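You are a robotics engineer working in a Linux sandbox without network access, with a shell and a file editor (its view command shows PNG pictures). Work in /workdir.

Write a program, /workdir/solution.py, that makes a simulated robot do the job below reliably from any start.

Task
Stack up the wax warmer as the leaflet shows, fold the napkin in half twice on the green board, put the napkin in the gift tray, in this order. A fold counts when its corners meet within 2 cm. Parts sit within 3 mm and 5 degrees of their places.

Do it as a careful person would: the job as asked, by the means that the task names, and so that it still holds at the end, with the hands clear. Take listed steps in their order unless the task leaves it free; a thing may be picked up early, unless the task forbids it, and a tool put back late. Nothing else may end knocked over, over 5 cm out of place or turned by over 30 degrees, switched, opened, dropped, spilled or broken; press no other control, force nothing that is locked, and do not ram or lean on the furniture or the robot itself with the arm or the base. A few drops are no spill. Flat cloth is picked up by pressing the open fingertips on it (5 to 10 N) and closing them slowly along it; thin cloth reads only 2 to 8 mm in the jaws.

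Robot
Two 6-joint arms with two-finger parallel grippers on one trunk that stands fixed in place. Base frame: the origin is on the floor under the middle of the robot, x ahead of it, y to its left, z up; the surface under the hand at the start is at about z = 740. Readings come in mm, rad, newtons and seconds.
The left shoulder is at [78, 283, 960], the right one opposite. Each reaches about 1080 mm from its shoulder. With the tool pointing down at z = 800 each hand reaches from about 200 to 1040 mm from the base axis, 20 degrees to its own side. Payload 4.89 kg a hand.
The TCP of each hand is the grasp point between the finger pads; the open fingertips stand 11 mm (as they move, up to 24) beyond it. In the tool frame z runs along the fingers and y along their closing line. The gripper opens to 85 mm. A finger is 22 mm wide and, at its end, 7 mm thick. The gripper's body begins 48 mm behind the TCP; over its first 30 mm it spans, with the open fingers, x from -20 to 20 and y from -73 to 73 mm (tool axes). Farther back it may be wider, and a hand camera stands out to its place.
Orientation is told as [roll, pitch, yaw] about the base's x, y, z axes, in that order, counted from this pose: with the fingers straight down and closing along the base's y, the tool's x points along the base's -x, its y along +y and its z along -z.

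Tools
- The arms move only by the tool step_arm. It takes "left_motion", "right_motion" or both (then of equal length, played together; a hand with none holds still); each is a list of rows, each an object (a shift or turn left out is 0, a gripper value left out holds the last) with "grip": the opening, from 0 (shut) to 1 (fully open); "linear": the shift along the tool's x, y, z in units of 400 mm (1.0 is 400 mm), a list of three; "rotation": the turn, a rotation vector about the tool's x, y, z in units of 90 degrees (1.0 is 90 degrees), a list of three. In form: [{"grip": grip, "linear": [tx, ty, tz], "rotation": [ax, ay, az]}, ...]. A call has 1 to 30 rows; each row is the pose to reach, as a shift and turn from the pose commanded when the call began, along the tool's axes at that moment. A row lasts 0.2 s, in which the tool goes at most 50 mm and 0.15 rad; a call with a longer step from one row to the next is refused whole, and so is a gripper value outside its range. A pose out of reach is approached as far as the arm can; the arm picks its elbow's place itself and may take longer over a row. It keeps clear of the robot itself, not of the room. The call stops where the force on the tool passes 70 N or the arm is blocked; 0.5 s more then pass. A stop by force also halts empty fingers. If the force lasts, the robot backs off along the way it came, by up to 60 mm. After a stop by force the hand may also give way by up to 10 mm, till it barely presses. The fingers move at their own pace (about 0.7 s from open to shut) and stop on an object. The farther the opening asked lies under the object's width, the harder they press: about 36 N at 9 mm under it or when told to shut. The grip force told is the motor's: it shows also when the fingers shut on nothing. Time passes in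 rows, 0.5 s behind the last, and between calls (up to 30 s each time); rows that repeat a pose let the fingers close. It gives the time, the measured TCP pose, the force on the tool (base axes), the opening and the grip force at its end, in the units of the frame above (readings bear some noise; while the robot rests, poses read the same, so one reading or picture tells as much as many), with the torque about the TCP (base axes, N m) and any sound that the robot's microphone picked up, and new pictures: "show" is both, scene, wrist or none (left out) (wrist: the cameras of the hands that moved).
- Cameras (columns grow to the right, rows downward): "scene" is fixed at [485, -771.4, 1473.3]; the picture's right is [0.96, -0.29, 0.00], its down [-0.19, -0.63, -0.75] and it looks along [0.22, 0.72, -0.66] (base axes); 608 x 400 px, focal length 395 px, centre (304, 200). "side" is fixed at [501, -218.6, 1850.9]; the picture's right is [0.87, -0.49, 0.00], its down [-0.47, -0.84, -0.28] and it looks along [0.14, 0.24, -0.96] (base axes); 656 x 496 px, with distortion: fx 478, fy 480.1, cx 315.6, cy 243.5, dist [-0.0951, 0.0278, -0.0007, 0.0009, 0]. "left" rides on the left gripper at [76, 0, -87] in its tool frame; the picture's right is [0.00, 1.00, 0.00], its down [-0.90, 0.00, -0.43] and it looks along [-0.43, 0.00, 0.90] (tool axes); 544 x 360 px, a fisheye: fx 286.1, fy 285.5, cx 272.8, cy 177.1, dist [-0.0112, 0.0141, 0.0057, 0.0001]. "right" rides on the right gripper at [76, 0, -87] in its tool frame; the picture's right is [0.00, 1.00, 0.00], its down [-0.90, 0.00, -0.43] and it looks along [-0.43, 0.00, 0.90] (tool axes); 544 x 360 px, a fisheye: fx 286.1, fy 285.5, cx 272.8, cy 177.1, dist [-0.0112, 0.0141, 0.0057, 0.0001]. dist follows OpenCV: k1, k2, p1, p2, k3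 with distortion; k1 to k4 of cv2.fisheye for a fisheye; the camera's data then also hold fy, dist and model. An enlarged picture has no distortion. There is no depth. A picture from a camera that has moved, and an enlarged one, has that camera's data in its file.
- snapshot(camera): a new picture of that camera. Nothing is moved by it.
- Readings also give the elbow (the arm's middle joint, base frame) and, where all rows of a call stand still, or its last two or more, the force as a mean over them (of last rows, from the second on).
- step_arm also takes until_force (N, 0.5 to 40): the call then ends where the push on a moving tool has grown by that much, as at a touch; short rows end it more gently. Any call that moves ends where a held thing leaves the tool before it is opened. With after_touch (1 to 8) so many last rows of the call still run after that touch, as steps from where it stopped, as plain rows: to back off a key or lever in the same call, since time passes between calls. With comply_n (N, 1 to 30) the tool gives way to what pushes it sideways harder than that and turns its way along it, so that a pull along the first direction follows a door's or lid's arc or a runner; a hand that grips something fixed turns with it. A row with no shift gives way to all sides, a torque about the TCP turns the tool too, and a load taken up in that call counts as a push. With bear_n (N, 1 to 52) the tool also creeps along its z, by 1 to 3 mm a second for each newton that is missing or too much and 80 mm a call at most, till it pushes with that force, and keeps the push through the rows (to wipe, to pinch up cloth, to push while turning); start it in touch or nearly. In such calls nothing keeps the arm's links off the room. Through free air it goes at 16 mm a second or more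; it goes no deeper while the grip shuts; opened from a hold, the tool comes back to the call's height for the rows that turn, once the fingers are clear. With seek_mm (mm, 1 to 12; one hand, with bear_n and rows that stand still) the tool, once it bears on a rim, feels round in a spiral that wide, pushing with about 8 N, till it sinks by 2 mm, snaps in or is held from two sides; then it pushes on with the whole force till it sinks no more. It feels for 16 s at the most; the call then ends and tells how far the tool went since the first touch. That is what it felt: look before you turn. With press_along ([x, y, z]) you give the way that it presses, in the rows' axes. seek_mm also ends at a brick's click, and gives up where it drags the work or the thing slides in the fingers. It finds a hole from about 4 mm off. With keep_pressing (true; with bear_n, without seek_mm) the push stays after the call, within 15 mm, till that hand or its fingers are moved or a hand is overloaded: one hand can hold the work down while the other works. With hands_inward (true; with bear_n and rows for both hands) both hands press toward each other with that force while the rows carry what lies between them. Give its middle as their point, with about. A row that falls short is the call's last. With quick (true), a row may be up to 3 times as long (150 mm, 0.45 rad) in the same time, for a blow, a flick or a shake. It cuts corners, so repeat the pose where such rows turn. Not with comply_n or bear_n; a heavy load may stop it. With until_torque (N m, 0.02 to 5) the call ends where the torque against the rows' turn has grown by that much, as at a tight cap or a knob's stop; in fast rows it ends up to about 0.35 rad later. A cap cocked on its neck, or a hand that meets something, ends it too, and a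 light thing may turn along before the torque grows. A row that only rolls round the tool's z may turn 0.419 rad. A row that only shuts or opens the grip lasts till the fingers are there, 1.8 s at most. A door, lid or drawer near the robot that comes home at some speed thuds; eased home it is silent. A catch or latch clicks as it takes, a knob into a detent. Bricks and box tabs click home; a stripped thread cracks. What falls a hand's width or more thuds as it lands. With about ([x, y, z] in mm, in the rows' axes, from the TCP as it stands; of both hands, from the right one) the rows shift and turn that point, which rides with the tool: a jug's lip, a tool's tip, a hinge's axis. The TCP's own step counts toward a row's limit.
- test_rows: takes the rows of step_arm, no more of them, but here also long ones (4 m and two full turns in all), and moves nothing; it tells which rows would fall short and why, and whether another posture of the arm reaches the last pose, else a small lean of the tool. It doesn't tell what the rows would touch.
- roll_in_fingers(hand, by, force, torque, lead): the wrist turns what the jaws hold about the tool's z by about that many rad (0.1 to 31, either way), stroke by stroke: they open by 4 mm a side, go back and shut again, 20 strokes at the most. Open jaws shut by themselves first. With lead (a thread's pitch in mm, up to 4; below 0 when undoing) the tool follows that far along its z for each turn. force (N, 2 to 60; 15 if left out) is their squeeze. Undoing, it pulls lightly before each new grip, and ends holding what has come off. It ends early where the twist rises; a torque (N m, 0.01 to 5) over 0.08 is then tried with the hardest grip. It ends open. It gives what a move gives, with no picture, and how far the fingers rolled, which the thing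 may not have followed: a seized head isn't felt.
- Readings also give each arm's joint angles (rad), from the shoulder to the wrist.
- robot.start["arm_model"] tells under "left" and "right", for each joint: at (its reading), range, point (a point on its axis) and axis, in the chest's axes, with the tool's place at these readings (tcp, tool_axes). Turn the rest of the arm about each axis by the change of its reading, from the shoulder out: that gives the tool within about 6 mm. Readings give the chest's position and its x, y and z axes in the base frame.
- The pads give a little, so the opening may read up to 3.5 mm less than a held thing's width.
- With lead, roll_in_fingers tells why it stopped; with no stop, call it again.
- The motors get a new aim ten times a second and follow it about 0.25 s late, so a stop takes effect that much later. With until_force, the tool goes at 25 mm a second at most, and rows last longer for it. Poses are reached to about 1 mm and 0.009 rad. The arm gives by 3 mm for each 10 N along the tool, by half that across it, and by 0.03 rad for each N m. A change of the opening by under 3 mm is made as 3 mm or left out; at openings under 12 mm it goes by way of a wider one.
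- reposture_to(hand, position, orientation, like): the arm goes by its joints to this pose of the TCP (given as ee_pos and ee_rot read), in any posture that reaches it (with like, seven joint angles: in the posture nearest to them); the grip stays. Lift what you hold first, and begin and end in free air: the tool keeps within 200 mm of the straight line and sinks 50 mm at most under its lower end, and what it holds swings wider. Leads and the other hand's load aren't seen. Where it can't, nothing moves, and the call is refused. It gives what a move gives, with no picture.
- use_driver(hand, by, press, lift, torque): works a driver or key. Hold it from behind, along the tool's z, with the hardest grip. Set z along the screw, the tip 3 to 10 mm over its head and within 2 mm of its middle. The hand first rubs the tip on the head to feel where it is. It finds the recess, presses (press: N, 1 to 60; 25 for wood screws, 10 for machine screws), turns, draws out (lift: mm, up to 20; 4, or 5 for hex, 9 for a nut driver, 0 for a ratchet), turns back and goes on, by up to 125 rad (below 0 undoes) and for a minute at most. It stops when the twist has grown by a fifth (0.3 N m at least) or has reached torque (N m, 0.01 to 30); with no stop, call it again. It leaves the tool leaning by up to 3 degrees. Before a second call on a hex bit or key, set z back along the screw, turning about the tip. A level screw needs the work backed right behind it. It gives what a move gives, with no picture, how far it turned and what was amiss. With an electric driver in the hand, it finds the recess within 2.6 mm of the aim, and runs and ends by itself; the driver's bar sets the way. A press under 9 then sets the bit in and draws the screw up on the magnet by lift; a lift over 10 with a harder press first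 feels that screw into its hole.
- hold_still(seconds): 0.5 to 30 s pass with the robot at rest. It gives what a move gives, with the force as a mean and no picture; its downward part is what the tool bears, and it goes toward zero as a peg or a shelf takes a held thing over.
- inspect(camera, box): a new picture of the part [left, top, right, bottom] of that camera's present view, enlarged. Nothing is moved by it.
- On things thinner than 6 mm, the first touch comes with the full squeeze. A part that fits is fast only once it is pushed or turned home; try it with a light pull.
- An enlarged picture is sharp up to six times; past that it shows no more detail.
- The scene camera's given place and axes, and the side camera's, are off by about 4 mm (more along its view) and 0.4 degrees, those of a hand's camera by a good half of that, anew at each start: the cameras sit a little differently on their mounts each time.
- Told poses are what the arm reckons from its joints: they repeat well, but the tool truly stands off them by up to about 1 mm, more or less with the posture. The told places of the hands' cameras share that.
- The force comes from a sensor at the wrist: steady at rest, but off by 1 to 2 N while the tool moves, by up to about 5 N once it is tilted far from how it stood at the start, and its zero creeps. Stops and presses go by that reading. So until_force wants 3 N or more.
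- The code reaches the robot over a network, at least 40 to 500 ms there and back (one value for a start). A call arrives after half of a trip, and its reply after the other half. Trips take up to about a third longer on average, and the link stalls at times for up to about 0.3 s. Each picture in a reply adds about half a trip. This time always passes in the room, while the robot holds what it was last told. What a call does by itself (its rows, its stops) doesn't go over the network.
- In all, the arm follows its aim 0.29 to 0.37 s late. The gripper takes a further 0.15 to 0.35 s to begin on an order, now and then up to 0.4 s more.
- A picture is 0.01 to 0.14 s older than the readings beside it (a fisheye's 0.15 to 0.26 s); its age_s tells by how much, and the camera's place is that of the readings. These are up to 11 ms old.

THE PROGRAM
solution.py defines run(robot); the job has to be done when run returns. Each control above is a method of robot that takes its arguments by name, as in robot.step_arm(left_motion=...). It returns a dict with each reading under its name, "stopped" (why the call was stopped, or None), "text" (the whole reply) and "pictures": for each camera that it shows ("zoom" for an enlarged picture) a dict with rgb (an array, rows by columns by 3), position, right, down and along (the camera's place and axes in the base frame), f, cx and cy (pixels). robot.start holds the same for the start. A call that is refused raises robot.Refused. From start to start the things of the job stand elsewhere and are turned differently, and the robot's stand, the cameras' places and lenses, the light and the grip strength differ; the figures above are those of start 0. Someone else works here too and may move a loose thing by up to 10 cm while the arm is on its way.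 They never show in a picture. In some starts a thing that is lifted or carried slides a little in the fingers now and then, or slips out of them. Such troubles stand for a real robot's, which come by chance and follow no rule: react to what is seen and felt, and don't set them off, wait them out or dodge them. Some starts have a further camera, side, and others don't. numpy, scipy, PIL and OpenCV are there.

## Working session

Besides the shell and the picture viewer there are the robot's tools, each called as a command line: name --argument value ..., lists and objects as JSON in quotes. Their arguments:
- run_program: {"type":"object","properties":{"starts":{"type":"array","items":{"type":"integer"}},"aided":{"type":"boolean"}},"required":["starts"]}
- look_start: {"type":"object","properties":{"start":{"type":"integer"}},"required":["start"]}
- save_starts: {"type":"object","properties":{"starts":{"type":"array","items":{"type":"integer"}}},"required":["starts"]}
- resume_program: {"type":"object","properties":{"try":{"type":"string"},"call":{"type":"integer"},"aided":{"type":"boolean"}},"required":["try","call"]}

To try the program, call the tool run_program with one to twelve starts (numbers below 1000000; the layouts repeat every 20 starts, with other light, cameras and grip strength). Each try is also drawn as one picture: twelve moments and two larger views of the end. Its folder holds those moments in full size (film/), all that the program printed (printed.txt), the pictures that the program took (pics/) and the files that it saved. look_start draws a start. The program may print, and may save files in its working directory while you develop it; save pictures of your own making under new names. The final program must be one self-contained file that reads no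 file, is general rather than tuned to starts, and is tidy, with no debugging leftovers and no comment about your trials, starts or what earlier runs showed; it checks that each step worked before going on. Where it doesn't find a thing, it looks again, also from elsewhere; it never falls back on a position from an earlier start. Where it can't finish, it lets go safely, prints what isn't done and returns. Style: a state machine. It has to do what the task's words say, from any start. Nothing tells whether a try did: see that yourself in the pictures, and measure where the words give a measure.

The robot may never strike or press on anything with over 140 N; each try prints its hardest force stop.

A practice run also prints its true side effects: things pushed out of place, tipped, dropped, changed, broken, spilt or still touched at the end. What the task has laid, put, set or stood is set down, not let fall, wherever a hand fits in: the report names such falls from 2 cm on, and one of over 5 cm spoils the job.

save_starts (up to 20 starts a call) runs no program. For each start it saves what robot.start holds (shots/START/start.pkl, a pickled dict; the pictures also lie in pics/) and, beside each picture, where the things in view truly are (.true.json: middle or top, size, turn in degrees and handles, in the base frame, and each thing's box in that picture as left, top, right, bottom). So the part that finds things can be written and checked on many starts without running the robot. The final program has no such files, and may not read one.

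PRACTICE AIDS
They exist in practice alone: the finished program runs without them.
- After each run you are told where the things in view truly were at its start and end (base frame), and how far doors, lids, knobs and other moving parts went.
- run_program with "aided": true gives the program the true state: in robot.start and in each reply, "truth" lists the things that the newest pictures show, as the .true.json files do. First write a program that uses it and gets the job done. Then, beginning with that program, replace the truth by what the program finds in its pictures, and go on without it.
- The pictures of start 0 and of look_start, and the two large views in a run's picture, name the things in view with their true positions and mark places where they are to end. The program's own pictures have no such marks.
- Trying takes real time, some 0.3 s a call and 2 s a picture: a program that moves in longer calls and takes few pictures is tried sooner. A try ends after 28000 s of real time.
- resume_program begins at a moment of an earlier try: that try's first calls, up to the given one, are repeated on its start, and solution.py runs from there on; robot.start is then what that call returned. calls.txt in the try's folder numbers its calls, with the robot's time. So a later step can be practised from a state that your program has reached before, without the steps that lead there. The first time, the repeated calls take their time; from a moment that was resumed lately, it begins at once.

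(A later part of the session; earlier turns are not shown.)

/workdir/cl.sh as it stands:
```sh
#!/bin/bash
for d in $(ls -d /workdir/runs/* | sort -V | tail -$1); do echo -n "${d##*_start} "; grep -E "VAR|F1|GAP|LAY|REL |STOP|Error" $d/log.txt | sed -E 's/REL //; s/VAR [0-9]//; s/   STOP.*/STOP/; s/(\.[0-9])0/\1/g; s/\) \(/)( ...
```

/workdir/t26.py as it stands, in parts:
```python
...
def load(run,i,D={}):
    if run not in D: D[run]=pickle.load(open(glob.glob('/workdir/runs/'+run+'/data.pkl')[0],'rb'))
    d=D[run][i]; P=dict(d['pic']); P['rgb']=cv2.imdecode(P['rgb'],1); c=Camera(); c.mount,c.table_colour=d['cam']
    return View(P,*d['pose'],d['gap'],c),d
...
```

run_program --starts '[1172,1173,1174,1175,1176,1177,1178,1179,1180,1181,1171,1169]' --aided true

```text
start 1172: the program ran to its end; ended at 605 s after 345 calls; force stops 0; side effects: none; picture: runs/112_start1172/film.png
truly, at the start (base frame, mm): warmer foot middle [753.0, 316.0, 750.0], turned -11.0 degrees; tealight cup middle [577.0, 472.0, 749.0], turned -13.0 degrees; tealight middle [592.0, 550.0, 756.0], turned -22.0 degrees; warmer sleeve middle [672.0, 428.0, 775.0], turned -22.0 degrees; copper collar middle [880.0, 329.0, 749.0], turned 47.0 degrees; melting dish middle [677.0, 591.0, 750.0], turned -117.0 degrees; wax tart middle [750.0, 411.0, 748.0], turned -24.0 degrees; pierced dome middle [873.0, 442.0, 760.0], turned 123.0 degrees; napkin middle [704.0, 66.0, 744.0], its own corners [[553.0, 207.0, 745.0], [563.0, -75.0, 745.0], [846.0, -70.0, 745.0], [836.0, 212.0, 745.0]], 100% lying open; green board top [710.0, 80.0, 744.0], turned -90.0 degrees; gift tray top [772.0, -232.0, 745.0], turned -85.0 degrees; gift tray middle [772.0, -232.0, 751.0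], turned -85.0 degrees
truly, at the end (base frame, mm): warmer foot middle [753.0, 316.0, 750.0], turned -11.0 degrees; tealight cup middle [753.0, 315.0, 758.0], turned -14.0 degrees; tealight middle [753.0, 315.0, 769.0], turned -22.0 degrees; warmer sleeve middle [753.0, 315.0, 789.0], turned -22.0 degrees; copper collar middle [753.0, 315.0, 826.0], turned 79.0 degrees; melting dish middle [754.0, 316.0, 839.0], turned -117.0 degrees; wax tart middle [753.0, 316.0, 849.0], turned 16.0 degrees; pierced dome middle [754.0, 316.0, 863.0], turned 129.0 degrees; napkin middle [775.0, -232.0, 748.0], its own corners [[702.0, -163.0, 748.0], [705.0, -168.0, 746.0], [713.0, -164.0, 746.0], [710.0, -163.0, 748.0]], 27% lying open; green board top [710.0, 80.0, 744.0], turned -90.0 degrees; gift tray top [772.0, -232.0, 745.0], turned -85.0 degrees; gift tray middle [772.0, -232.0, 751.0], turned -85.0 degrees
Done: stack the wax warmer
Done: fold the napkin twice
Done: put the napkin in the gift tray

start 1173: the program ran to its end; ended at 700 s after 345 calls; force stops 0; side effects: none; picture: runs/112_start1173/film.png
truly, at the start (base frame, mm): warmer foot middle [763.0, 259.0, 750.0], turned -79.0 degrees; tealight cup middle [645.0, 275.0, 749.0], turned 24.0 degrees; tealight middle [970.0, 331.0, 756.0], turned 123.0 degrees; warmer sleeve middle [681.0, 406.0, 775.0], turned -102.0 degrees; copper collar middle [864.0, 216.0, 749.0], turned -91.0 degrees; melting dish middle [862.0, 313.0, 750.0], turned 92.0 degrees; wax tart middle [861.0, 447.0, 748.0], turned 42.0 degrees; pierced dome middle [955.0, 425.0, 760.0], turned 161.0 degrees; napkin middle [736.0, -41.0, 744.0], its own corners [[593.0, 108.0, 745.0], [587.0, -173.0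, 745.0], [870.0, -185.0, 745.0], [876.0, 97.0, 745.0]], 100% lying open; green board top [760.0, -20.0, 744.0], turned -90.0 degrees; gift tray top [707.0, -343.0, 745.0], turned -87.0 degrees; gift tray middle [707.0, -343.0, 751.0], turned -87.0 degrees; wax tablet middle [755.0, 720.0, 789.0], turned -82.0 degrees; folded class t-shirt middle [802.0, 727.0, 771.0], turned -89.0 degrees; folded class t-shirt middle [794.0, 719.0, 750.0], turned -91.0 degrees
truly, at the end (base frame, mm): warmer foot middle [763.0, 259.0, 750.0], turned -79.0 degrees; tealight cup middle [763.0, 259.0, 758.0], turned 23.0 degrees; tealight middle [763.0, 259.0, 769.0], turned 123.0 degrees; warmer sleeve middle [763.0, 258.0, 789.0], turned -102.0 degrees; copper collar middle [763.0, 258.0, 826.0], turned -111.0 degrees; melting dish middle [763.0, 258.0, 839.0], turned 102.0 degrees; wax tart middle [763.0, 258.0, 849.0], turned 37.0 degrees; pierced dome middle [763.0, 259.0, 863.0], turned 162.0 degrees; napkin middle [708.0, -341.0, 748.0], its own corners [[636.0, -272.0, 748.0], [640.0, -276.0, 746.0], [647.0, -272.0, 746.0], [645.0, -271.0, 748.0]], 28% lying open; green board top [760.0, -20.0, 744.0], turned -90.0 degrees; gift tray top [707.0, -343.0, 745.0], turned -87.0 degrees; gift tray middle [707.0, -343.0, 751.0], turned -87.0 degrees; wax tablet middle [755.0, 720.0, 789.0], turned -82.0 degrees
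Done: stack the wax warmer
Done: fold the napkin twice
Done: put the napkin in the gift tray

start 1174: the program ran to its end; ended at 640 s after 351 calls; force stops 0; side effects: none; picture: runs/112_start1174/film.png
truly, at the start (base frame, mm): warmer foot middle [737.0, 162.0, 750.0], turned 81.0 degrees; tealight cup middle [613.0, 452.0, 749.0], turned 75.0 degrees; tealight middle [766.0, 309.0, 756.0], turned 24.0 degrees; warmer sleeve middle [699.0, 422.0, 775.0], turned 98.0 degrees; copper collar middle [596.0, 174.0, 749.0], turned -145.0 degrees; melting dish middle [835.0, 428.0, 750.0], turned 110.0 degrees; wax tart middle [662.0, 325.0, 748.0], turned -92.0 degrees; pierced dome middle [852.0, 287.0, 760.0], turned -63.0 degrees; napkin middle [694.0, -66.0, 744.0], its own corners [[545.0, 76.0, 745.0], [551.0, -205.0, 745.0], [835.0, -203.0, 745.0], [828.0, 78.0, 745.0]], 100% lying open; green board top [710.0, -70.0, 744.0], turned -90.0 degrees; gift tray top [761.0, -380.0, 745.0], turned -94.0 degrees; gift tray middle [761.0, -380.0, 751.0], turned -94.0 degrees
truly, at the end (base frame, mm): warmer foot middle [738.0, 162.0, 750.0], turned 81.0 degrees; tealight cup middle [737.0, 161.0, 758.0], turned 75.0 degrees; tealight middle [737.0, 161.0, 769.0], turned 24.0 degrees; warmer sleeve middle [737.0, 162.0, 789.0], turned 98.0 degrees; copper collar middle [736.0, 162.0, 826.0], turned -145.0 degrees; melting dish middle [736.0, 162.0, 839.0], turned 106.0 degrees; wax tart middle [738.0, 162.0, 849.0], turned -91.0 degrees; pierced dome middle [737.0, 162.0, 863.0], turned -64.0 degrees; napkin middle [759.0, -377.0, 748.0], its own corners [[692.0, -302.0, 748.0], [696.0, -307.0, 746.0], [703.0, -303.0, 746.0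], [702.0, -302.0, 747.0]], 28% lying open; green board top [710.0, -70.0, 744.0], turned -90.0 degrees; gift tray top [761.0, -380.0, 745.0], turned -94.0 degrees; wax tablet middle [705.0, 670.0, 789.0], turned -82.0 degrees; gift tray middle [761.0, -380.0, 751.0], turned -94.0 degrees; folded class t-shirt middle [752.0, 677.0, 771.0], turned -89.0 degrees; folded class t-shirt middle [744.0, 669.0, 750.0], turned -91.0 degrees
Done: stack the wax warmer
Done: fold the napkin twice
Done: put the napkin in the gift tray

start 1175: the program ran to its end; ended at 682 s after 346 calls; force stops 0; side effects: none; picture: runs/112_start1175/film.png
truly, at the start (base frame, mm): warmer foot middle [762.0, 337.0, 750.0], turned -64.0 degrees; tealight cup middle [757.0, 457.0, 749.0], turned 173.0 degrees; tealight middle [641.0, 515.0, 756.0], turned 71.0 degrees; warmer sleeve middle [583.0, 337.0, 775.0], turned -1.0 degrees; copper collar middle [877.0, 292.0, 749.0], turned 94.0 degrees; melting dish middle [615.0, 250.0, 750.0], turned -174.0 degrees; wax tart middle [644.0, 441.0, 748.0], turned -14.0 degrees; pierced dome middle [841.0, 555.0, 760.0], turned -71.0 degrees; napkin middle [764.0, 6.0, 744.0], its own corners [[629.0, 162.0, 745.0], [608.0, -119.0, 745.0], [891.0, -144.0, 745.0], [911.0, 136.0, 745.0]], 100% lying open; green board top [760.0, 30.0, 744.0], turned -90.0 degrees; gift tray top [770.0, -272.0, 745.0], turned -87.0 degrees; gift tray middle [770.0, -272.0, 751.0], turned -87.0 degrees
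truly, at the end (base frame, mm): warmer foot middle [761.0, 337.0, 750.0], turned -64.0 degrees; tealight cup middle [760.0, 338.0, 758.0], turned 173.0 degrees; tealight middle [760.0, 337.0, 769.0], turned 71.0 degrees; warmer sleeve middle [760.0, 337.0, 789.0], turned -1.0 degrees; copper collar middle [760.0, 337.0, 826.0], turned 84.0 degrees; melting dish middle [760.0, 337.0, 839.0], turned -173.0 degrees; wax tart middle [761.0, 336.0, 849.0], turned -13.0 degrees; pierced dome middle [761.0, 337.0, 863.0], turned -71.0 degrees; napkin middle [774.0, -270.0, 748.0], its own corners [[703.0, -199.0, 749.0], [706.0, -204.0, 746.0], [715.0, -199.0, 747.0], [712.0, -198.0, 748.0]], 27% lying open; green board top [760.0, 30.0, 744.0], turned -90.0 degrees; gift tray top [770.0, -272.0, 745.0], turned -87.0 degrees; gift tray middle [770.0, -272.0, 751.0], turned -87.0 degrees
Done: stack the wax warmer
Done: fold the napkin twice
Done: put the napkin in the gift tray

start 1176: the program ran to its end; ended at 648 s after 345 calls; force stops 0; side effects: none; picture: runs/112_start1176/film.png
truly, at the start (base frame, mm): warmer foot middle [668.0, 347.0, 750.0], turned -86.0 degrees; tealight cup middle [579.0, 318.0, 749.0], turned 88.0 degrees; tealight middle [921.0, 334.0, 756.0], turned -96.0 degrees; warmer sleeve middle [734.0, 468.0, 775.0], turned -57.0 degrees; copper collar middle [832.0, 344.0, 749.0], turned -3.0 degrees; melting dish middle [836.0, 455.0, 750.0], turned -35.0 degrees; wax tart middle [626.0, 496.0, 748.0], turned -145.0 degrees; pierced dome middle [692.0, 604.0, 760.0], turned 0.0 degrees; napkin middle [702.0, 68.0, 744.0], its own corners [[565.0, 222.0, 745.0], [548.0, -59.0, 745.0], [831.0, -81.0, 745.0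], [848.0, 200.0, 745.0]], 100% lying open; green board top [710.0, 80.0, 744.0], turned -90.0 degrees; gift tray top [674.0, -230.0, 745.0], turned -86.0 degrees; gift tray middle [674.0, -230.0, 751.0], turned -86.0 degrees
truly, at the end (base frame, mm): warmer foot middle [668.0, 346.0, 750.0], turned -86.0 degrees; tealight cup middle [668.0, 346.0, 758.0], turned 88.0 degrees; tealight middle [668.0, 346.0, 769.0], turned -97.0 degrees; warmer sleeve middle [668.0, 346.0, 789.0], turned -56.0 degrees; copper collar middle [668.0, 346.0, 826.0], turned -3.0 degrees; melting dish middle [668.0, 346.0, 839.0], turned -35.0 degrees; wax tart middle [669.0, 346.0, 849.0], turned -146.0 degrees; pierced dome middle [668.0, 346.0, 863.0], turned 0.0 degrees; napkin middle [680.0, -228.0, 748.0], its own corners [[607.0, -159.0, 748.0], [612.0, -164.0, 746.0], [618.0, -160.0, 746.0], [615.0, -159.0, 747.0]], 28% lying open; green board top [710.0, 80.0, 744.0], turned -90.0 degrees; gift tray top [674.0, -230.0, 745.0], turned -86.0 degrees; gift tray middle [674.0, -230.0, 751.0], turned -86.0 degrees
Done: stack the wax warmer
Done: fold the napkin twice
Done: put the napkin in the gift tray

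start 1177: the program ran to its end; ended at 861 s after 415 calls; force stops 0; side effects: none; picture: runs/112_start1177/film.png
truly, at the start (base frame, mm): warmer foot middle [834.0, 193.0, 750.0], turned -96.0 degrees; tealight cup middle [598.0, 283.0, 749.0], turned 113.0 degrees; tealight middle [724.0, 201.0, 756.0], turned -142.0 degrees; warmer sleeve middle [611.0, 173.0, 775.0], turned 175.0 degrees; copper collar middle [962.0, 352.0, 749.0], turned -81.0 degrees; melting dish middle [794.0, 298.0, 750.0], turned -67.0 degrees; wax tart middle [789.0, 382.0, 748.0], turned 87.0 degrees; pierced dome middle [702.0, 450.0, 760.0], turned -52.0 degrees; napkin middle [769.0, -88.0, 744.0], its own corners [[640.0, 73.0, 745.0], [609.0, -206.0, 745.0], [890.0, -242.0, 745.0], [921.0, 38.0, 745.0]], 100% lying open; green board top [760.0, -70.0, 744.0], turned -90.0 degrees; gift tray top [686.0, -404.0, 745.0], turned -90.0 degrees; gift tray middle [686.0, -404.0, 751.0], turned -90.0 degrees
truly, at the end (base frame, mm): warmer foot middle [835.0, 193.0, 750.0], turned -96.0 degrees; tealight cup middle [835.0, 193.0, 758.0], turned 116.0 degrees; tealight middle [835.0, 193.0, 769.0], turned -142.0 degrees; warmer sleeve middle [835.0, 194.0, 789.0], turned 175.0 degrees; copper collar middle [835.0, 193.0, 826.0], turned -81.0 degrees; melting dish middle [836.0, 193.0, 839.0], turned -53.0 degrees; wax tart middle [836.0, 193.0, 849.0], turned 86.0 degrees; pierced dome middle [836.0, 193.0, 863.0], turned -45.0 degrees; napkin middle [686.0, -406.0, 748.0], its own corners [[617.0, -334.0, 748.0], [620.0, -339.0, 746.0], [628.0, -335.0, 746.0], [625.0, -334.0, 748.0]], 27% lying open; green board top [760.0, -70.0, 744.0], turned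 -90.0 degrees; gift tray top [686.0, -404.0, 745.0], turned -90.0 degrees; gift tray middle [686.0, -404.0, 751.0], turned -90.0 degrees; wax tablet middle [755.0, 670.0, 789.0], turned -82.0 degrees
Done: stack the wax warmer
Done: fold the napkin twice
Done: put the napkin in the gift tray

start 1178: the program ran to its end; ended at 629 s after 375 calls; force stops 0; side effects: none; picture: runs/112_start1178/film.png
truly, at the start (base frame, mm): warmer foot middle [787.0, 152.0, 750.0], turned -175.0 degrees; tealight cup middle [673.0, 221.0, 749.0], turned -147.0 degrees; tealight middle [641.0, 112.0, 756.0], turned -147.0 degrees; warmer sleeve middle [771.0, 295.0, 775.0], turned -40.0 degrees; copper collar middle [903.0, 151.0, 749.0], turned 38.0 degrees; melting dish middle [876.0, 260.0, 750.0], turned -8.0 degrees; wax tart middle [644.0, 378.0, 748.0], turned 50.0 degrees; pierced dome middle [782.0, 400.0, 760.0], turned -101.0 degrees; napkin middle [784.0, -141.0, 744.0], its own corners [[636.0, 3.0, 745.0], [640.0, -279.0, 745.0], [923.0, -280.0, 745.0], [920.0, 1.0, 745.0]], 100% lying open; green board top [760.0, -120.0, 744.0], turned -90.0 degrees; gift tray top [781.0, -430.0, 745.0], turned -95.0 degrees; wax tablet middle [755.0, 620.0, 789.0], turned -82.0 degrees; gift tray middle [781.0, -430.0, 751.0], turned -95.0 degrees
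truly, at the end (base frame, mm): warmer foot middle [787.0, 147.0, 750.0], turned -175.0 degrees; tealight cup middle [787.0, 147.0, 758.0], turned -147.0 degrees; tealight middle [787.0, 146.0, 769.0], turned -147.0 degrees; warmer sleeve middle [787.0, 146.0, 789.0], turned -40.0 degrees; copper collar middle [787.0, 146.0, 826.0], turned 17.0 degrees; melting dish middle [786.0, 146.0, 839.0], turned -9.0 degrees; wax tart middle [787.0, 145.0, 849.0], turned 50.0 degrees; pierced dome middle [787.0, 146.0, 863.0], turned -102.0 degrees; napkin middle [785.0, -433.0, 748.0], its own corners [[721.0, -355.0, 748.0], [724.0, -360.0, 746.0], [731.0, -357.0, 747.0], [730.0, -356.0, 748.0]], 28% lying open; green board top [760.0, -120.0, 744.0], turned -90.0 degrees; gift tray top [781.0, -430.0, 745.0], turned -95.0 degrees; wax tablet middle [755.0, 620.0, 789.0], turned -82.0 degrees; gift tray middle [781.0, -430.0, 751.0], turned -95.0 degrees; folded class t-shirt middle [802.0, 627.0, 771.0], turned -89.0 degrees; folded class t-shirt middle [794.0, 619.0, 750.0], turned -91.0 degrees
Done: stack the wax warmer
Done: fold the napkin twice
Done: put the napkin in the gift tray

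start 1179: the program ran to its end; ended at 642 s after 346 calls; force stops 0; side effects: none; picture: runs/112_start1179/film.png
truly, at the start (base frame, mm): warmer foot middle [678.0, 244.0, 750.0], turned -83.0 degrees; tealight cup middle [758.0, 384.0, 749.0], turned -64.0 degrees; tealight middle [642.0, 420.0, 756.0], turned -164.0 degrees; warmer sleeve middle [525.0, 310.0, 775.0], turned -77.0 degrees; copper collar middle [652.0, 350.0, 749.0], turned -84.0 degrees; melting dish middle [550.0, 488.0, 750.0], turned -172.0 degrees; wax tart middle [482.0, 412.0, 748.0], turned 119.0 degrees; pierced dome middle [738.0, 520.0, 760.0], turned 144.0 degrees; napkin middle [655.0, -36.0, 744.0], its own corners [[492.0, 90.0, 745.0], [527.0, -189.0, 745.0], [809.0, -158.0, 745.0], [774.0, 121.0, 745.0]], 100% lying open; green board top [660.0, -20.0, 744.0], turned -90.0 degrees; gift tray top [655.0, -344.0, 745.0], turned -95.0 degrees; wax tablet middle [655.0, 720.0, 789.0], turned -82.0 degrees; warmer leaflet middle [947.0, 275.0, 873.0], turned -83.0 degrees; folded class t-shirt middle [702.0, 727.0, 771.0], turned -89.0 degrees; folded class t-shirt middle [694.0, 719.0, 750.0], turned -91.0 degrees; gift tray middle [655.0, -344.0, 751.0], turned -95.0 degrees
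truly, at the end (base frame, mm): warmer foot middle [678.0, 243.0, 750.0], turned -83.0 degrees; tealight cup middle [677.0, 243.0, 758.0], turned -64.0 degrees; tealight middle [677.0, 243.0, 769.0], turned -124.0 degrees; warmer sleeve middle [678.0, 243.0, 789.0], turned -78.0 degrees; copper collar middle [678.0, 244.0, 826.0], turned -64.0 degrees; melting dish middle [678.0, 243.0, 839.0], turned -172.0 degrees; wax tart middle [679.0, 244.0, 849.0], turned 119.0 degrees; pierced dome middle [679.0, 244.0, 863.0], turned 144.0 degrees; napkin middle [657.0, -340.0, 748.0], its own corners [[594.0, -263.0, 748.0], [596.0, -269.0, 746.0], [605.0, -264.0, 747.0], [602.0, -263.0, 748.0]], 28% lying open; green board top [660.0, -20.0, 744.0], turned -90.0 degrees; gift tray top [655.0, -344.0, 745.0], turned -95.0 degrees; gift tray middle [655.0, -344.0, 751.0], turned -95.0 degrees; wax tablet middle [655.0, 720.0, 789.0], turned -82.0 degrees; folded class t-shirt middle [702.0, 727.0, 771.0], turned -89.0 degrees; folded class t-shirt middle [694.0, 719.0, 750.0], turned -91.0 degrees
Done: stack the wax warmer
Done: fold the napkin twice
Done: put the napkin in the gift tray

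start 1180: the program ran to its end; ended at 596 s after 345 calls; force stops 0; side effects: none; picture: runs/112_start1180/film.png
truly, at the start (base frame, mm): warmer foot middle [702.0, 433.0, 750.0], turned 111.0 degrees; tealight cup middle [564.0, 177.0, 749.0], turned 138.0 degrees; tealight middle [778.0, 253.0, 756.0], turned -109.0 degrees; warmer sleeve middle [638.0, 257.0, 775.0], turned 92.0 degrees; copper collar middle [695.0, 149.0, 749.0], turned 168.0 degrees; melting dish middle [902.0, 403.0, 750.0], turned 56.0 degrees; wax tart middle [555.0, 357.0, 748.0], turned -51.0 degrees; pierced dome middle [906.0, 193.0, 760.0], turned -110.0 degrees; napkin middle [685.0, -92.0, 744.0], its own corners [[536.0, 50.0, 745.0], [542.0, -231.0, 745.0], [826.0, -229.0, 745.0], [819.0, 52.0, 745.0]], 100% lying open; green board top [710.0, -70.0, 744.0], turned -90.0 degrees; gift tray top [711.0, -386.0, 745.0], turned -88.0 degrees; gift tray middle [711.0, -386.0, 751.0], turned -88.0 degrees
truly, at the end (base frame, mm): warmer foot middle [702.0, 428.0, 750.0], turned 111.0 degrees; tealight cup middle [702.0, 428.0, 758.0], turned 137.0 degrees; tealight middle [701.0, 428.0, 769.0], turned -108.0 degrees; warmer sleeve middle [702.0, 428.0, 789.0], turned 92.0 degrees; copper collar middle [702.0, 427.0, 826.0], turned 168.0 degrees; melting dish middle [702.0, 428.0, 839.0], turned 57.0 degrees; wax tart middle [702.0, 427.0, 849.0], turned -51.0 degrees; pierced dome middle [702.0, 428.0, 863.0], turned -110.0 degrees; napkin middle [717.0, -386.0, 748.0], its own corners [[649.0, -313.0, 748.0], [649.0, -320.0, 746.0], [656.0, -316.0, 747.0], [657.0, -314.0, 748.0]], 27% lying open; green board top [710.0, -70.0, 744.0], turned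 -90.0 degrees; gift tray top [711.0, -386.0, 745.0], turned -88.0 degrees; gift tray middle [711.0, -386.0, 751.0], turned -88.0 degrees; wax tablet middle [705.0, 670.0, 789.0], turned -82.0 degrees; folded class t-shirt middle [752.0, 677.0, 771.0], turned -89.0 degrees; folded class t-shirt middle [744.0, 669.0, 750.0], turned -91.0 degrees
Done: stack the wax warmer
Done: fold the napkin twice
Done: put the napkin in the gift tray

start 1181: the program ran to its end; ended at 612 s after 345 calls; force stops 0; side effects: none; picture: runs/112_start1181/film.png
truly, at the start (base frame, mm): warmer foot middle [736.0, 329.0, 750.0], turned 72.0 degrees; tealight cup middle [767.0, 621.0, 749.0], turned 41.0 degrees; tealight middle [591.0, 537.0, 756.0], turned -24.0 degrees; warmer sleeve middle [611.0, 356.0, 775.0], turned 21.0 degrees; copper collar middle [894.0, 340.0, 749.0], turned 63.0 degrees; melting dish middle [899.0, 557.0, 750.0], turned 68.0 degrees; wax tart middle [640.0, 441.0, 748.0], turned -170.0 degrees; pierced dome middle [812.0, 477.0, 760.0], turned 91.0 degrees; napkin middle [730.0, 75.0, 744.0], its own corners [[581.0, 217.0, 745.0], [587.0, -64.0, 745.0], [871.0, -62.0, 745.0], [864.0, 219.0, 745.0]], 100% lying open; green board top [710.0, 80.0, 744.0], turned -90.0 degrees; gift tray top [674.0, -235.0, 745.0], turned -93.0 degrees; gift tray middle [674.0, -235.0, 751.0], turned -93.0 degrees
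truly, at the end (base frame, mm): warmer foot middle [736.0, 329.0, 750.0], turned 72.0 degrees; tealight cup middle [736.0, 329.0, 758.0], turned 42.0 degrees; tealight middle [736.0, 329.0, 769.0], turned -24.0 degrees; warmer sleeve middle [736.0, 329.0, 789.0], turned 21.0 degrees; copper collar middle [736.0, 329.0, 826.0], turned 62.0 degrees; melting dish middle [736.0, 329.0, 839.0], turned 70.0 degrees; wax tart middle [737.0, 329.0, 849.0], turned -170.0 degrees; pierced dome middle [736.0, 329.0, 863.0], turned 91.0 degrees; napkin middle [677.0, -254.0, 748.0], its own corners [[618.0, -174.0, 748.0], [612.0, -182.0, 746.0], [618.0, -183.0, 746.0], [626.0, -176.0, 748.0]], 28% lying open; green board top [710.0, 80.0, 744.0], turned -90.0 degrees; gift tray top [676.0, -241.0, 745.0], turned -94.0 degrees; gift tray middle [676.0, -241.0, 751.0], turned -94.0 degrees
Done: stack the wax warmer
Done: fold the napkin twice
Done: put the napkin in the gift tray

start 1171: the program ran to its end; ended at 649 s after 378 calls; force stops 0; side effects: none; picture: runs/112_start1171/film.png
truly, at the start (base frame, mm): warmer foot middle [735.0, 266.0, 750.0], turned 47.0 degrees; tealight cup middle [675.0, 430.0, 749.0], turned -20.0 degrees; tealight middle [937.0, 512.0, 756.0], turned 103.0 degrees; warmer sleeve middle [665.0, 515.0, 775.0], turned -119.0 degrees; copper collar middle [874.0, 277.0, 749.0], turned 70.0 degrees; melting dish middle [787.0, 411.0, 750.0], turned -56.0 degrees; wax tart middle [609.0, 394.0, 748.0], turned 169.0 degrees; pierced dome middle [900.0, 426.0, 760.0], turned -139.0 degrees; napkin middle [732.0, 6.0, 744.0], its own corners [[588.0, 154.0, 745.0], [584.0, -128.0, 745.0], [868.0, -137.0, 745.0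], [871.0, 145.0, 745.0]], 100% lying open; green board top [760.0, 30.0, 744.0], turned -90.0 degrees; gift tray top [743.0, -293.0, 745.0], turned -94.0 degrees; gift tray middle [743.0, -293.0, 751.0], turned -94.0 degrees
truly, at the end (base frame, mm): warmer foot middle [737.0, 267.0, 750.0], turned 47.0 degrees; tealight cup middle [737.0, 267.0, 758.0], turned 20.0 degrees; tealight middle [737.0, 267.0, 769.0], turned 101.0 degrees; warmer sleeve middle [736.0, 267.0, 789.0], turned -120.0 degrees; copper collar middle [736.0, 268.0, 826.0], turned 70.0 degrees; melting dish middle [737.0, 267.0, 839.0], turned -55.0 degrees; wax tart middle [737.0, 267.0, 849.0], turned 169.0 degrees; pierced dome middle [737.0, 267.0, 863.0], turned -139.0 degrees; napkin middle [746.0, -292.0, 748.0], its own corners [[680.0, -216.0, 748.0], [684.0, -221.0, 746.0], [691.0, -218.0, 747.0], [689.0, -216.0, 748.0]], 28% lying open; green board top [760.0, 30.0, 744.0], turned -90.0 degrees; gift tray top [743.0, -293.0, 745.0], turned -94.0 degrees; gift tray middle [743.0, -293.0, 751.0], turned -94.0 degrees
Done: stack the wax warmer
Done: fold the napkin twice
Done: put the napkin in the gift tray

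start 1169: the program ran to its end; ended at 687 s after 347 calls; force stops 0; side effects: none; picture: runs/112_start1169/film.png
truly, at the start (base frame, mm): warmer foot middle [758.0, 332.0, 750.0], turned -146.0 degrees; tealight cup middle [597.0, 308.0, 749.0], turned -103.0 degrees; tealight middle [688.0, 456.0, 756.0], turned -16.0 degrees; warmer sleeve middle [624.0, 563.0, 775.0], turned -122.0 degrees; copper collar middle [879.0, 326.0, 749.0], turned 35.0 degrees; melting dish middle [921.0, 452.0, 750.0], turned -92.0 degrees; wax tart middle [628.0, 374.0, 748.0], turned 143.0 degrees; pierced dome middle [803.0, 498.0, 760.0], turned 72.0 degrees; napkin middle [762.0, 63.0, 744.0], its own corners [[623.0, 215.0, 745.0], [610.0, -66.0, 745.0], [893.0, -84.0, 745.0], [906.0, 197.0, 745.0]], 100% lying open; green board top [760.0, 80.0, 744.0], turned -90.0 degrees; gift tray top [696.0, -245.0, 745.0], turned -94.0 degrees; gift tray middle [696.0, -245.0, 751.0], turned -94.0 degrees
truly, at the end (base frame, mm): warmer foot middle [758.0, 332.0, 750.0], turned -146.0 degrees; tealight cup middle [758.0, 332.0, 758.0], turned -104.0 degrees; tealight middle [758.0, 332.0, 769.0], turned -16.0 degrees; warmer sleeve middle [758.0, 333.0, 789.0], turned -122.0 degrees; copper collar middle [757.0, 333.0, 826.0], turned 5.0 degrees; melting dish middle [757.0, 333.0, 839.0], turned -92.0 degrees; wax tart middle [757.0, 332.0, 849.0], turned 144.0 degrees; pierced dome middle [757.0, 332.0, 863.0], turned 72.0 degrees; napkin middle [696.0, -242.0, 748.0], its own corners [[629.0, -167.0, 749.0], [633.0, -171.0, 746.0], [644.0, -167.0, 747.0], [639.0, -167.0, 748.0]], 27% lying open; green board top [760.0, 80.0, 744.0], turned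 -90.0 degrees; gift tray top [696.0, -245.0, 745.0], turned -94.0 degrees; gift tray middle [696.0, -245.0, 751.0], turned -94.0 degrees
Done: stack the wax warmer
Done: fold the napkin twice
Done: put the napkin in the gift tray
```

```bash
cd /workdir; bash cl.sh 12 300; for d in runs/112_*; do grep -E "NOT HOLD|SHORT|Error|set_aside" $d/log.txt | cut -c1-200 | sed "s/^/${d##*start} /"; done
```

```text
1169 g2.0 4.4|F1 (-5,3)(0,3)|g3.6 4.0|(-12,-2)(8,-1)(-4,-12)=20|(-10,-1)(5,0)(-8,-10)=16|g2.4|x (-10,2)(5,0)(-7,-10)=16|T(-10,0)(5,0)(-6,-4)=15|T(-10,0)(5,0)(-6,-4)=15|
1171 g1.9 1.9|F1 (-7,3)(-3,3)|g1.9 2.4|(-12,-3)(6,-4)(-2,-13)=18|(-9,-1)(3,-1)(-6,-9)=12|g1.9|x (-9,-1)(3,-2)(-6,-10)=12|T(-9,0)(2,-2)(-5,-5)=11|T(-9,0)(2,-2)(-5,-5)=11|
1172 g4.4 2.0|F1 (-7,3)(0,2)|g2.4 4.8|(-14,-4)(6,-5)(-3,-13)=20|(-9,-1)(3,-1)(-6,-9)=12|g2.4|x (-9,0)(3,-1)(-6,-8)=12|T(-8,0)(3,-1)(-5,-5)=11|T(-8,0)(3,-1)(-5,-5)=11|
1173 g1.9 1.9|F1 (-8,3)(0,2)|g1.9 3.1|(-11,0)(5,-4)(-4,-13)=16|(-9,1)(2,-1)(-7,-9)=12|g2.4|x (-9,1)(2,-2)(-7,-10)=12|T(-9,-1)(2,-1)(-5,-5)=11|T(-9,-1)(2,-1)(-5,-5)=11|
1174 g2.0 2.0|F1 (-8,3)(0,2)|g2.0 2.8|(-13,-2)(5,-4)(-3,-15)=18|(-10,0)(1,-1)(-8,-10)=13|g2.4|x (-10,0)(2,-1)(-7,-11)=13|T(-10,0)(1,-1)(-6,-5)=11|T(-10,0)(1,-1)(-6,-5)=11|
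1175 g2.1 2.1|F1 (-9,2)(0,2)|g2.1 2.9|(-11,-2)(6,-4)(-4,-15)=17|(-9,-1)(3,-2)(-8,-10)=14|g2.5|x (-10,0)(3,-1)(-8,-10)=14|T(-9,-1)(3,-1)(-6,-6)=12|T(-9,-1)(3,-1)(-6,-6)=12|
1176 g2.1 2.1|F1 (-5,4)(-4,3)|g2.1 2.4|(-14,-3)(6,-2)(12,-29)=37|(-10,-1)(3,0)(7,-26)=30|g2.1|x (-10,0)(3,-1)(8,-26)=32|T(-8,0)(3,-1)(-3,-5)=11|T(-8,0)(3,-1)(-3,-5)=11|
1177 STOP|g5.1 2.1|F1 (-6,2)(1,2)|g2.4 6.3|(-13,-3)(6,-6)(-3,-13)=19|(-9,0)(3,-1)(-7,-8)=12|g2.4|x (-9,1)(4,-1)(-6,-8)=13|T(-8,0)(3,-1)(-5,-5)=11|T(-8,0)(3,-1)(-5,-5)=11|
1178 g2.0 2.0|F1 (-8,3)(-1,2)|g2.0 5.3|(-13,-3)(5,-5)(-4,-13)=18|(-9,-1)(2,-2)(-7,-9)=11|g2.4|x (-10,0)(2,-2)(-7,-9)=12|T(-9,1)(1,-1)(-6,-4)=10|T(-9,1)(1,-1)(-6,-4)=10|
1179 g4.4 2.1|F1 (-5,2)(0,3)|g4.0 6.1|(-12,-4)(6,-1)(-4,-15)=18|(-8,-1)(4,0)(-7,-11)=16|g2.3|x (-9,0)(4,0)(-6,-11)=15|T(-8,0)(3,-1)(-6,-6)=11|T(-8,0)(3,-1)(-6,-6)=11|
1180 g2.1 2.1|F1 (-13,2)(-1,1)|g2.1 2.3|(-17,-3)(4,-3)(-5,-12)=21|(-10,-1)(1,-1)(-8,-10)=13|g2.1|x (-11,0)(1,-1)(-8,-9)=12|T(-8,1)(-1,-2)(-8,-6)=10|T(-8,1)(-1,-2)(-8,-6)=10|
1181 g2.0 2.0|F1 (-6,3)(-4,3)|g1.6 2.0|(-15,-2)(-4,-14)(-11,-20)=23|(-8,1)(-8,-9)(-15,-14)=21|g4.8|x (-10,2)(-9,-10)(-16,-15)=22|T(-8,2)(-8,-7)(-14,-6)=15|T(-8,2)(-8,-7)(-14,-6)=15|
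1171 set_aside wax tart #0 t292 c191
1177    NOT HOLDING 31.20 (638.3,281.5,791.4) home (595.9,283.4,739.8) foot (832.4,193.6,739.8) t 135.40 {'centre': [599.0, 283.0, 749.0], 'tilt': 0}
1177    SHORT left (739.0,39.5,922.4) (740.7,38.0,934.8)
1178    SHORT left (737.7,-12.3,910.8) (739.0,-12.7,934.6)
```

```bash
cd /workdir; cat > t29.py <<'E'
import pickle,numpy as np,sys,glob
D=pickle.load(open(glob.glob('runs/'+sys.argv[1]+'/data.pkl')[0],'rb'))
last=None
for i,d in enumerate(D):
    t=d['truth']; s=' '.join('%s %s t%s'%(k[-6:],t[k].get('centre',t[k].get('top')),t[k].get('tilt')) for k in sys.argv[2:] if k in t)
    if s!=last: print(i,d['tag'],np.round(d['pose'][0]),s)
    last=s
E
python t29.py 112_start1180 'warmer foot'; python t29.py 112_start1178 'warmer foot'; python t29.py 112_start1181 'gift tray' napkin; grep -E "held|LAND|ON |mount" runs/112_start1180/log.txt | head -12;  grep -E "held|LAND|ON |mount" runs/112_start1178/log.txt | head -12; grep -E "held|LAND|ON |^[a-z]" runs/112_start1171/log.txt | grep -B22 -A8 set_aside
```

```text
0 find_foot tealight cup [600. 519. 989.] r foot [702.0, 433.0, 750.0] t0
7 calibrate tealight cup [699. 434. 860.] r foot [703.0, 433.0, 750.0] t0
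20 check tealight cup [701. 434. 852.] r foot [702.0, 433.0, 750.0] t0
36 check dish [701. 434. 932.] r foot [702.0, 428.0, 750.0] t0
0 find_foot tealight cup [600. 521. 989.] r foot [787.0, 152.0, 750.0] t0
44 check dish [787. 151. 933.] r foot [787.0, 147.0, 750.0] t0
0 find_foot tealight cup [600. 521. 989.] t tray [674.0, -235.0, 745.0] tNone napkin [730.0, 75.0, 744.0] tNone
51 see_napkin [590.  84. 975.] t tray [674.0, -235.0, 745.0] tNone napkin [627.0, 68.0, 746.0] tNone
53 see_napkin [614.  62. 974.] t tray [674.0, -235.0, 745.0] tNone napkin [666.0, 67.0, 749.0] tNone
55 see_napkin [642.  47. 975.] t tray [674.0, -235.0, 745.0] tNone napkin [669.0, 61.0, 748.0] tNone
59 check_tray [ 634. -238.  976.] t tray [674.0, -235.0, 745.0] tNone napkin [673.0, -247.0, 748.0] tNone
61 check_tray [ 651. -218.  975.] t tray [676.0, -241.0, 745.0] tNone napkin [677.0, -254.0, 748.0] tNone
   mount (-1.8,-0.6,-0.5) (-0.1,0.1,0.0) (701.4,434.0,739.5) 1.07
   held (0.3,1.1,34.1) at (-0.5,-0.1,0.4)
   LAND tealight cup True 1 -0.20
   ON tealight cup (0.2,0.1,9.0) (0.0,0.0,8.0) 0
   held (0.4,0.9,38.7) at (-0.7,-0.3,0.0)
   LAND tealight True 1 0.20
   ON tealight (-0.5,-0.1,13.0) (0.0,0.0,19.0) 0
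   held (-0.2,0.9,61.9) at (0.3,0.2,0.1)
   LAND sleeve True 1 -0.00
   ON sleeve (-0.1,0.0,14.0) (0.0,0.0,39.0) 0
   held (0.5,0.7,28.5) at (-0.4,0.2,0.0)
   LAND collar True 1 -0.30
   mount (2.0,0.7,-0.6) (0.1,0.1,-0.0) (786.4,150.5,739.6) 1.54
   held (-0.6,-1.4,33.7) at (0.3,0.1,0.2)
   LAND tealight cup True 1 -0.30
   ON tealight cup (0.1,0.3,9.0) (-1.0,0.0,8.0) 0
   held (-0.7,-1.4,38.4) at (-0.5,-0.1,0.3)
   LAND tealight True 1 0.40
   ON tealight (0.1,0.0,13.0) (-1.0,0.0,19.0) 0
   held (0.0,-1.3,61.6) at (-0.5,-0.2,-0.1)
   LAND sleeve True 1 -0.10
   ON sleeve (-0.4,-0.1,14.0) (-1.0,0.0,39.0) 0
   held (-0.2,-1.1,28.7) at (0.4,0.4,0.2)
   LAND collar True 1 -0.30
   LAND collar True 1 0.10
check collar #0 t222 c142
   ON collar (-0.1,0.3,77.0) (-1.0,1.0,76.0) 0
aim dish #0 t224 c145
grasp dish #0 t229 c150
carry dish #0 t238 c155
align dish #0 t242 c156
lower dish #0 t246 c159
   held (-0.0,2.4,30.0) at (0.3,0.2,0.3)
   LAND dish True 1 -0.10
check dish #0 t252 c163
   ON dish (0.0,-0.2,89.0) (-1.0,0.0,89.0) 0
aim wax tart #0 t255 c166
grasp wax tart #0 t259 c170
carry wax tart #0 t268 c175
align wax tart #0 t273 c176
lower wax tart #0 t276 c179
   held (-4.2,1.8,30.5) at (0.6,0.1,0.4)
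   LAND wax tart True 1 1.00
check wax tart #0 t282 c183
   ON dish (0.0,-0.2,89.0) (-1.0,0.0,89.0) 0
grasp wax tart #1 t284 c186
set_aside wax tart #0 t292 c191
aim wax tart #1 t301 c194
grasp wax tart #2 t307 c199
carry wax tart #1 t316 c204
align wax tart #1 t321 c205
lower wax tart #1 t324 c208
   held (0.5,2.3,32.1) at (0.1,0.4,0.1)
   LAND wax tart True 1 0.00
check wax tart #1 t330 c212
```

```bash
cd /workdir; for r in 1180 1178; do grep -A22 "^align dish" runs/112_start$r/log.txt | cut -c1-130 | head -20; done; grep -A18 "^align wax tart #0" runs/112_start1171/log.txt | cut -c1-130;  python t23.py 112_start1181 2>&1 | tail -3; cat t23.py
```

```text
align dish #0 t238 c152
   fit foot 9 0.00 (701.2,433.7,739.5) d (0.1,-0.1,0.0) q 0.83 err (-0.8,0.7,-0.5) 0
   fit dish 4.50 1.50 (701.8,433.9,849.4) d (0.3,0.8,0.1) q 0.67 err (-1.2,0.9,-0.6) 1
   fit dish 4.50 1.50 (702.6,433.8,848.3) d (1.0,0.7,3.0) q 0.61 err (-0.4,0.8,-1.7) 1
   fit dish 4.50 1.50 (696.9,433.0,838.3) d (-4.6,-0.1,-3.0) q 0.39 err (-6.1,0.0,-11.7) 1
   fit dish 4.50 1.50 (698.5,434.2,834.3) d (-3.0,1.0,-3.0) q 0.42 err (-4.5,1.2,-15.7) 1
   fit dish 0 0.00 (701.9,434.0,849.3) d (0.4,0.1,0.0) q 0.67 err (-1.1,1.0,-0.7) 1
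lower dish #0 t241 c155
   held (-0.2,0.7,29.4) at (-0.1,0.4,0.2)
   LAND dish True 1 -0.20
check dish #0 t248 c159
   fit foot 9 0.00 (701.1,428.8,739.5) d (-0.1,-4.9,0.0) q 0.81 err (-0.9,0.8,-0.5) 0
   fit dish 6 0 (700.9,428.6,828.5) d (-0.2,-0.2,0.0) q 0.62 err (-1.1,0.6,-0.5) 0
   ON dish (-0.2,-0.2,89.0) (0.0,0.0,89.0) 0
aim wax tart #0 t250 c162
   fit wax tart 12 0 (553.6,358.4,739.5) d (1.6,0.4,0.0) q 0.61 err (-1.4,1.4,-0.5) 0
grasp wax tart #0 t255 c166
   fit wax tart 5 0.00 (553.4,358.1,739.5) d (-0.2,-0.3,0.0) q 0.71 err (-1.6,1.1,-0.5) 0
carry wax tart #0 t263 c171
align wax tart #0 t268 c172
align dish #0 t276 c182
   fit foot 9 0.00 (786.5,150.8,739.6) d (0.2,0.1,0.0) q 0.82 err (-0.5,-1.2,-0.4) 0
   fit dish 4.50 1.50 (786.3,149.9,848.7) d (-0.2,-1.5,0.8) q 0.74 err (0.3,-1.1,-0.3) 1
   fit dish 4.50 1.50 (788.1,149.9,846.9) d (1.5,-1.5,3.0) q 0.58 err (2.1,-1.1,-2.1) 1
   fit dish 4.50 1.50 (781.0,150.2,838.0) d (-5.5,-1.2,-2.0) q 0.41 err (-5.0,-0.8,-11.0) 1
   fit dish 4.50 1.50 (781.4,151.7,832.9) d (-5.1,0.2,-3.0) q 0.42 err (-4.6,0.7,-16.1) 1
   fit dish 0 0.00 (786.9,149.9,847.9) d (0.3,0.0,0.0) q 0.71 err (0.9,-1.1,-1.1) 1
lower dish #0 t280 c185
   held (-0.5,-1.5,30.2) at (-0.5,0.2,0.1)
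   LAND dish True 1 -0.10
check dish #0 t286 c189
   fit foot 9 0.00 (786.1,145.3,739.6) d (-0.4,-5.4,0.0) q 0.82 err (-0.9,-1.7,-0.4) 0
   fit dish 6 0 (786.2,144.9,828.6) d (0.2,-0.4,0.0) q 0.67 err (0.2,-1.1,-0.4) 0
   ON dish (0.2,-0.4,89.0) (-1.0,-1.0,89.0) 0
aim wax tart #0 t289 c192
   fit wax tart 12 0 (643.2,376.9,739.6) d (1.2,-1.1,0.0) q 0.60 err (-0.8,-1.1,-0.4) 0
grasp wax tart #0 t294 c196
   fit wax tart 5 0.00 (643.1,377.1,739.6) d (-0.2,0.1,0.0) q 0.70 err (-0.9,-0.9,-0.4) 0
carry wax tart #0 t302 c201
align wax tart #0 t308 c202
align wax tart #0 t273 c176
   fit foot 9 0.00 (736.9,269.4,739.4) d (0.2,-0.3,0.0) q 0.84 err (-0.1,2.4,-0.6) 0
   fit wax tart 4.50 1.50 (740.9,270.7,860.5) d (4.4,1.8,2.0) q 0.50 err (4.9,2.7,-4.5) 6
   fit wax tart 4.50 1.50 (742.2,272.1,857.5) d (5.7,3.1,3.0) q 0.37 err (6.2,4.1,-7.5) 6
   fit wax tart 4.50 1.50 (730.8,270.8,847.8) d (-5.7,1.8,-2.7) q 0.33 err (-5.2,2.8,-17.2) 6
   fit wax tart 4.50 1.50 (731.7,270.5,845.3) d (-4.8,1.5,-1.2) q 0.33 err (-4.3,2.5,-19.7) 6
   fit wax tart 0 0.00 (737.7,271.9,858.5) d (1.2,1.1,0.0) q 0.20 err (1.7,3.9,-6.5) 6
lower wax tart #0 t276 c179
   held (-4.2,1.8,30.5) at (0.6,0.1,0.4)
   LAND wax tart True 1 1.00
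check wax tart #0 t282 c183
   fit foot 9 0.00 (736.8,269.4,739.4) d (-0.1,0.0,0.0) q 0.83 err (-0.2,2.4,-0.6) 0
   fit wax tart 6 0 (732.7,268.7,840.4) d (-4.1,-0.7,0.0) q 0.67 err (-0.3,2.7,-0.6) 0
   ON dish (0.0,-0.2,89.0) (-1.0,0.0,89.0) 0
grasp wax tart #1 t284 c186
   fit wax tart 5 0.00 (732.7,268.5,840.4) d (0.1,-0.2,0.0) q 0.73 err (-0.3,2.5,-0.6) 0
set_aside wax tart #0 t292 c191
aim wax tart #1 t301 c194
   fit wax tart 12 0 (609.3,398.8,739.4) d (-0.1,2.1,0.0) q 0.60 err (0.3,1.8,-0.6) 0
import glob,pickle,sys
exec(''.join(open(f).read() for f in sorted(glob.glob('/workdir/src/*.py'))))
rows=[]
for d in sorted(glob.glob('runs/%s*'%sys.argv[1])):
    D=pickle.load(open(d+'/data.pkl','rb')); E=[e for e in D if e['tag'].startswith(('see_napkin','check_tray'))][2::2]; ims=[]
    for e in (E[:4]+E[-1:]):
        c=Camera(); c.mount,c.table_colour=e['cam']; P=dict(e['pic']); P['rgb']=cv2.imdecode(P['rgb'],1); v=View(P,*e['pose'],e['gap'],c)
        g=plane(at(e['truth']['napkin']['centre'],747),110,110,1.1)
        ims.append(v.sample(v.picture['rgb'],v.project(g))[::-1,::-1,::-1].copy())
    cv2.putText(ims[0],d[-4:],(5,15),0,.5,(0,255,255)); rows.append(np.vstack((ims+[0*ims[0]]*5)[:5]))
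cv2.imwrite('view/q.png',np.hstack(rows))
```

```bash
cd /workdir; python t23.py '112_start11[78][0169]'; python -c "
import cv2; a=cv2.imread('/workdir/view/q.png'); print(a.shape)"
```

```text
(1005, 1005, 3)
```

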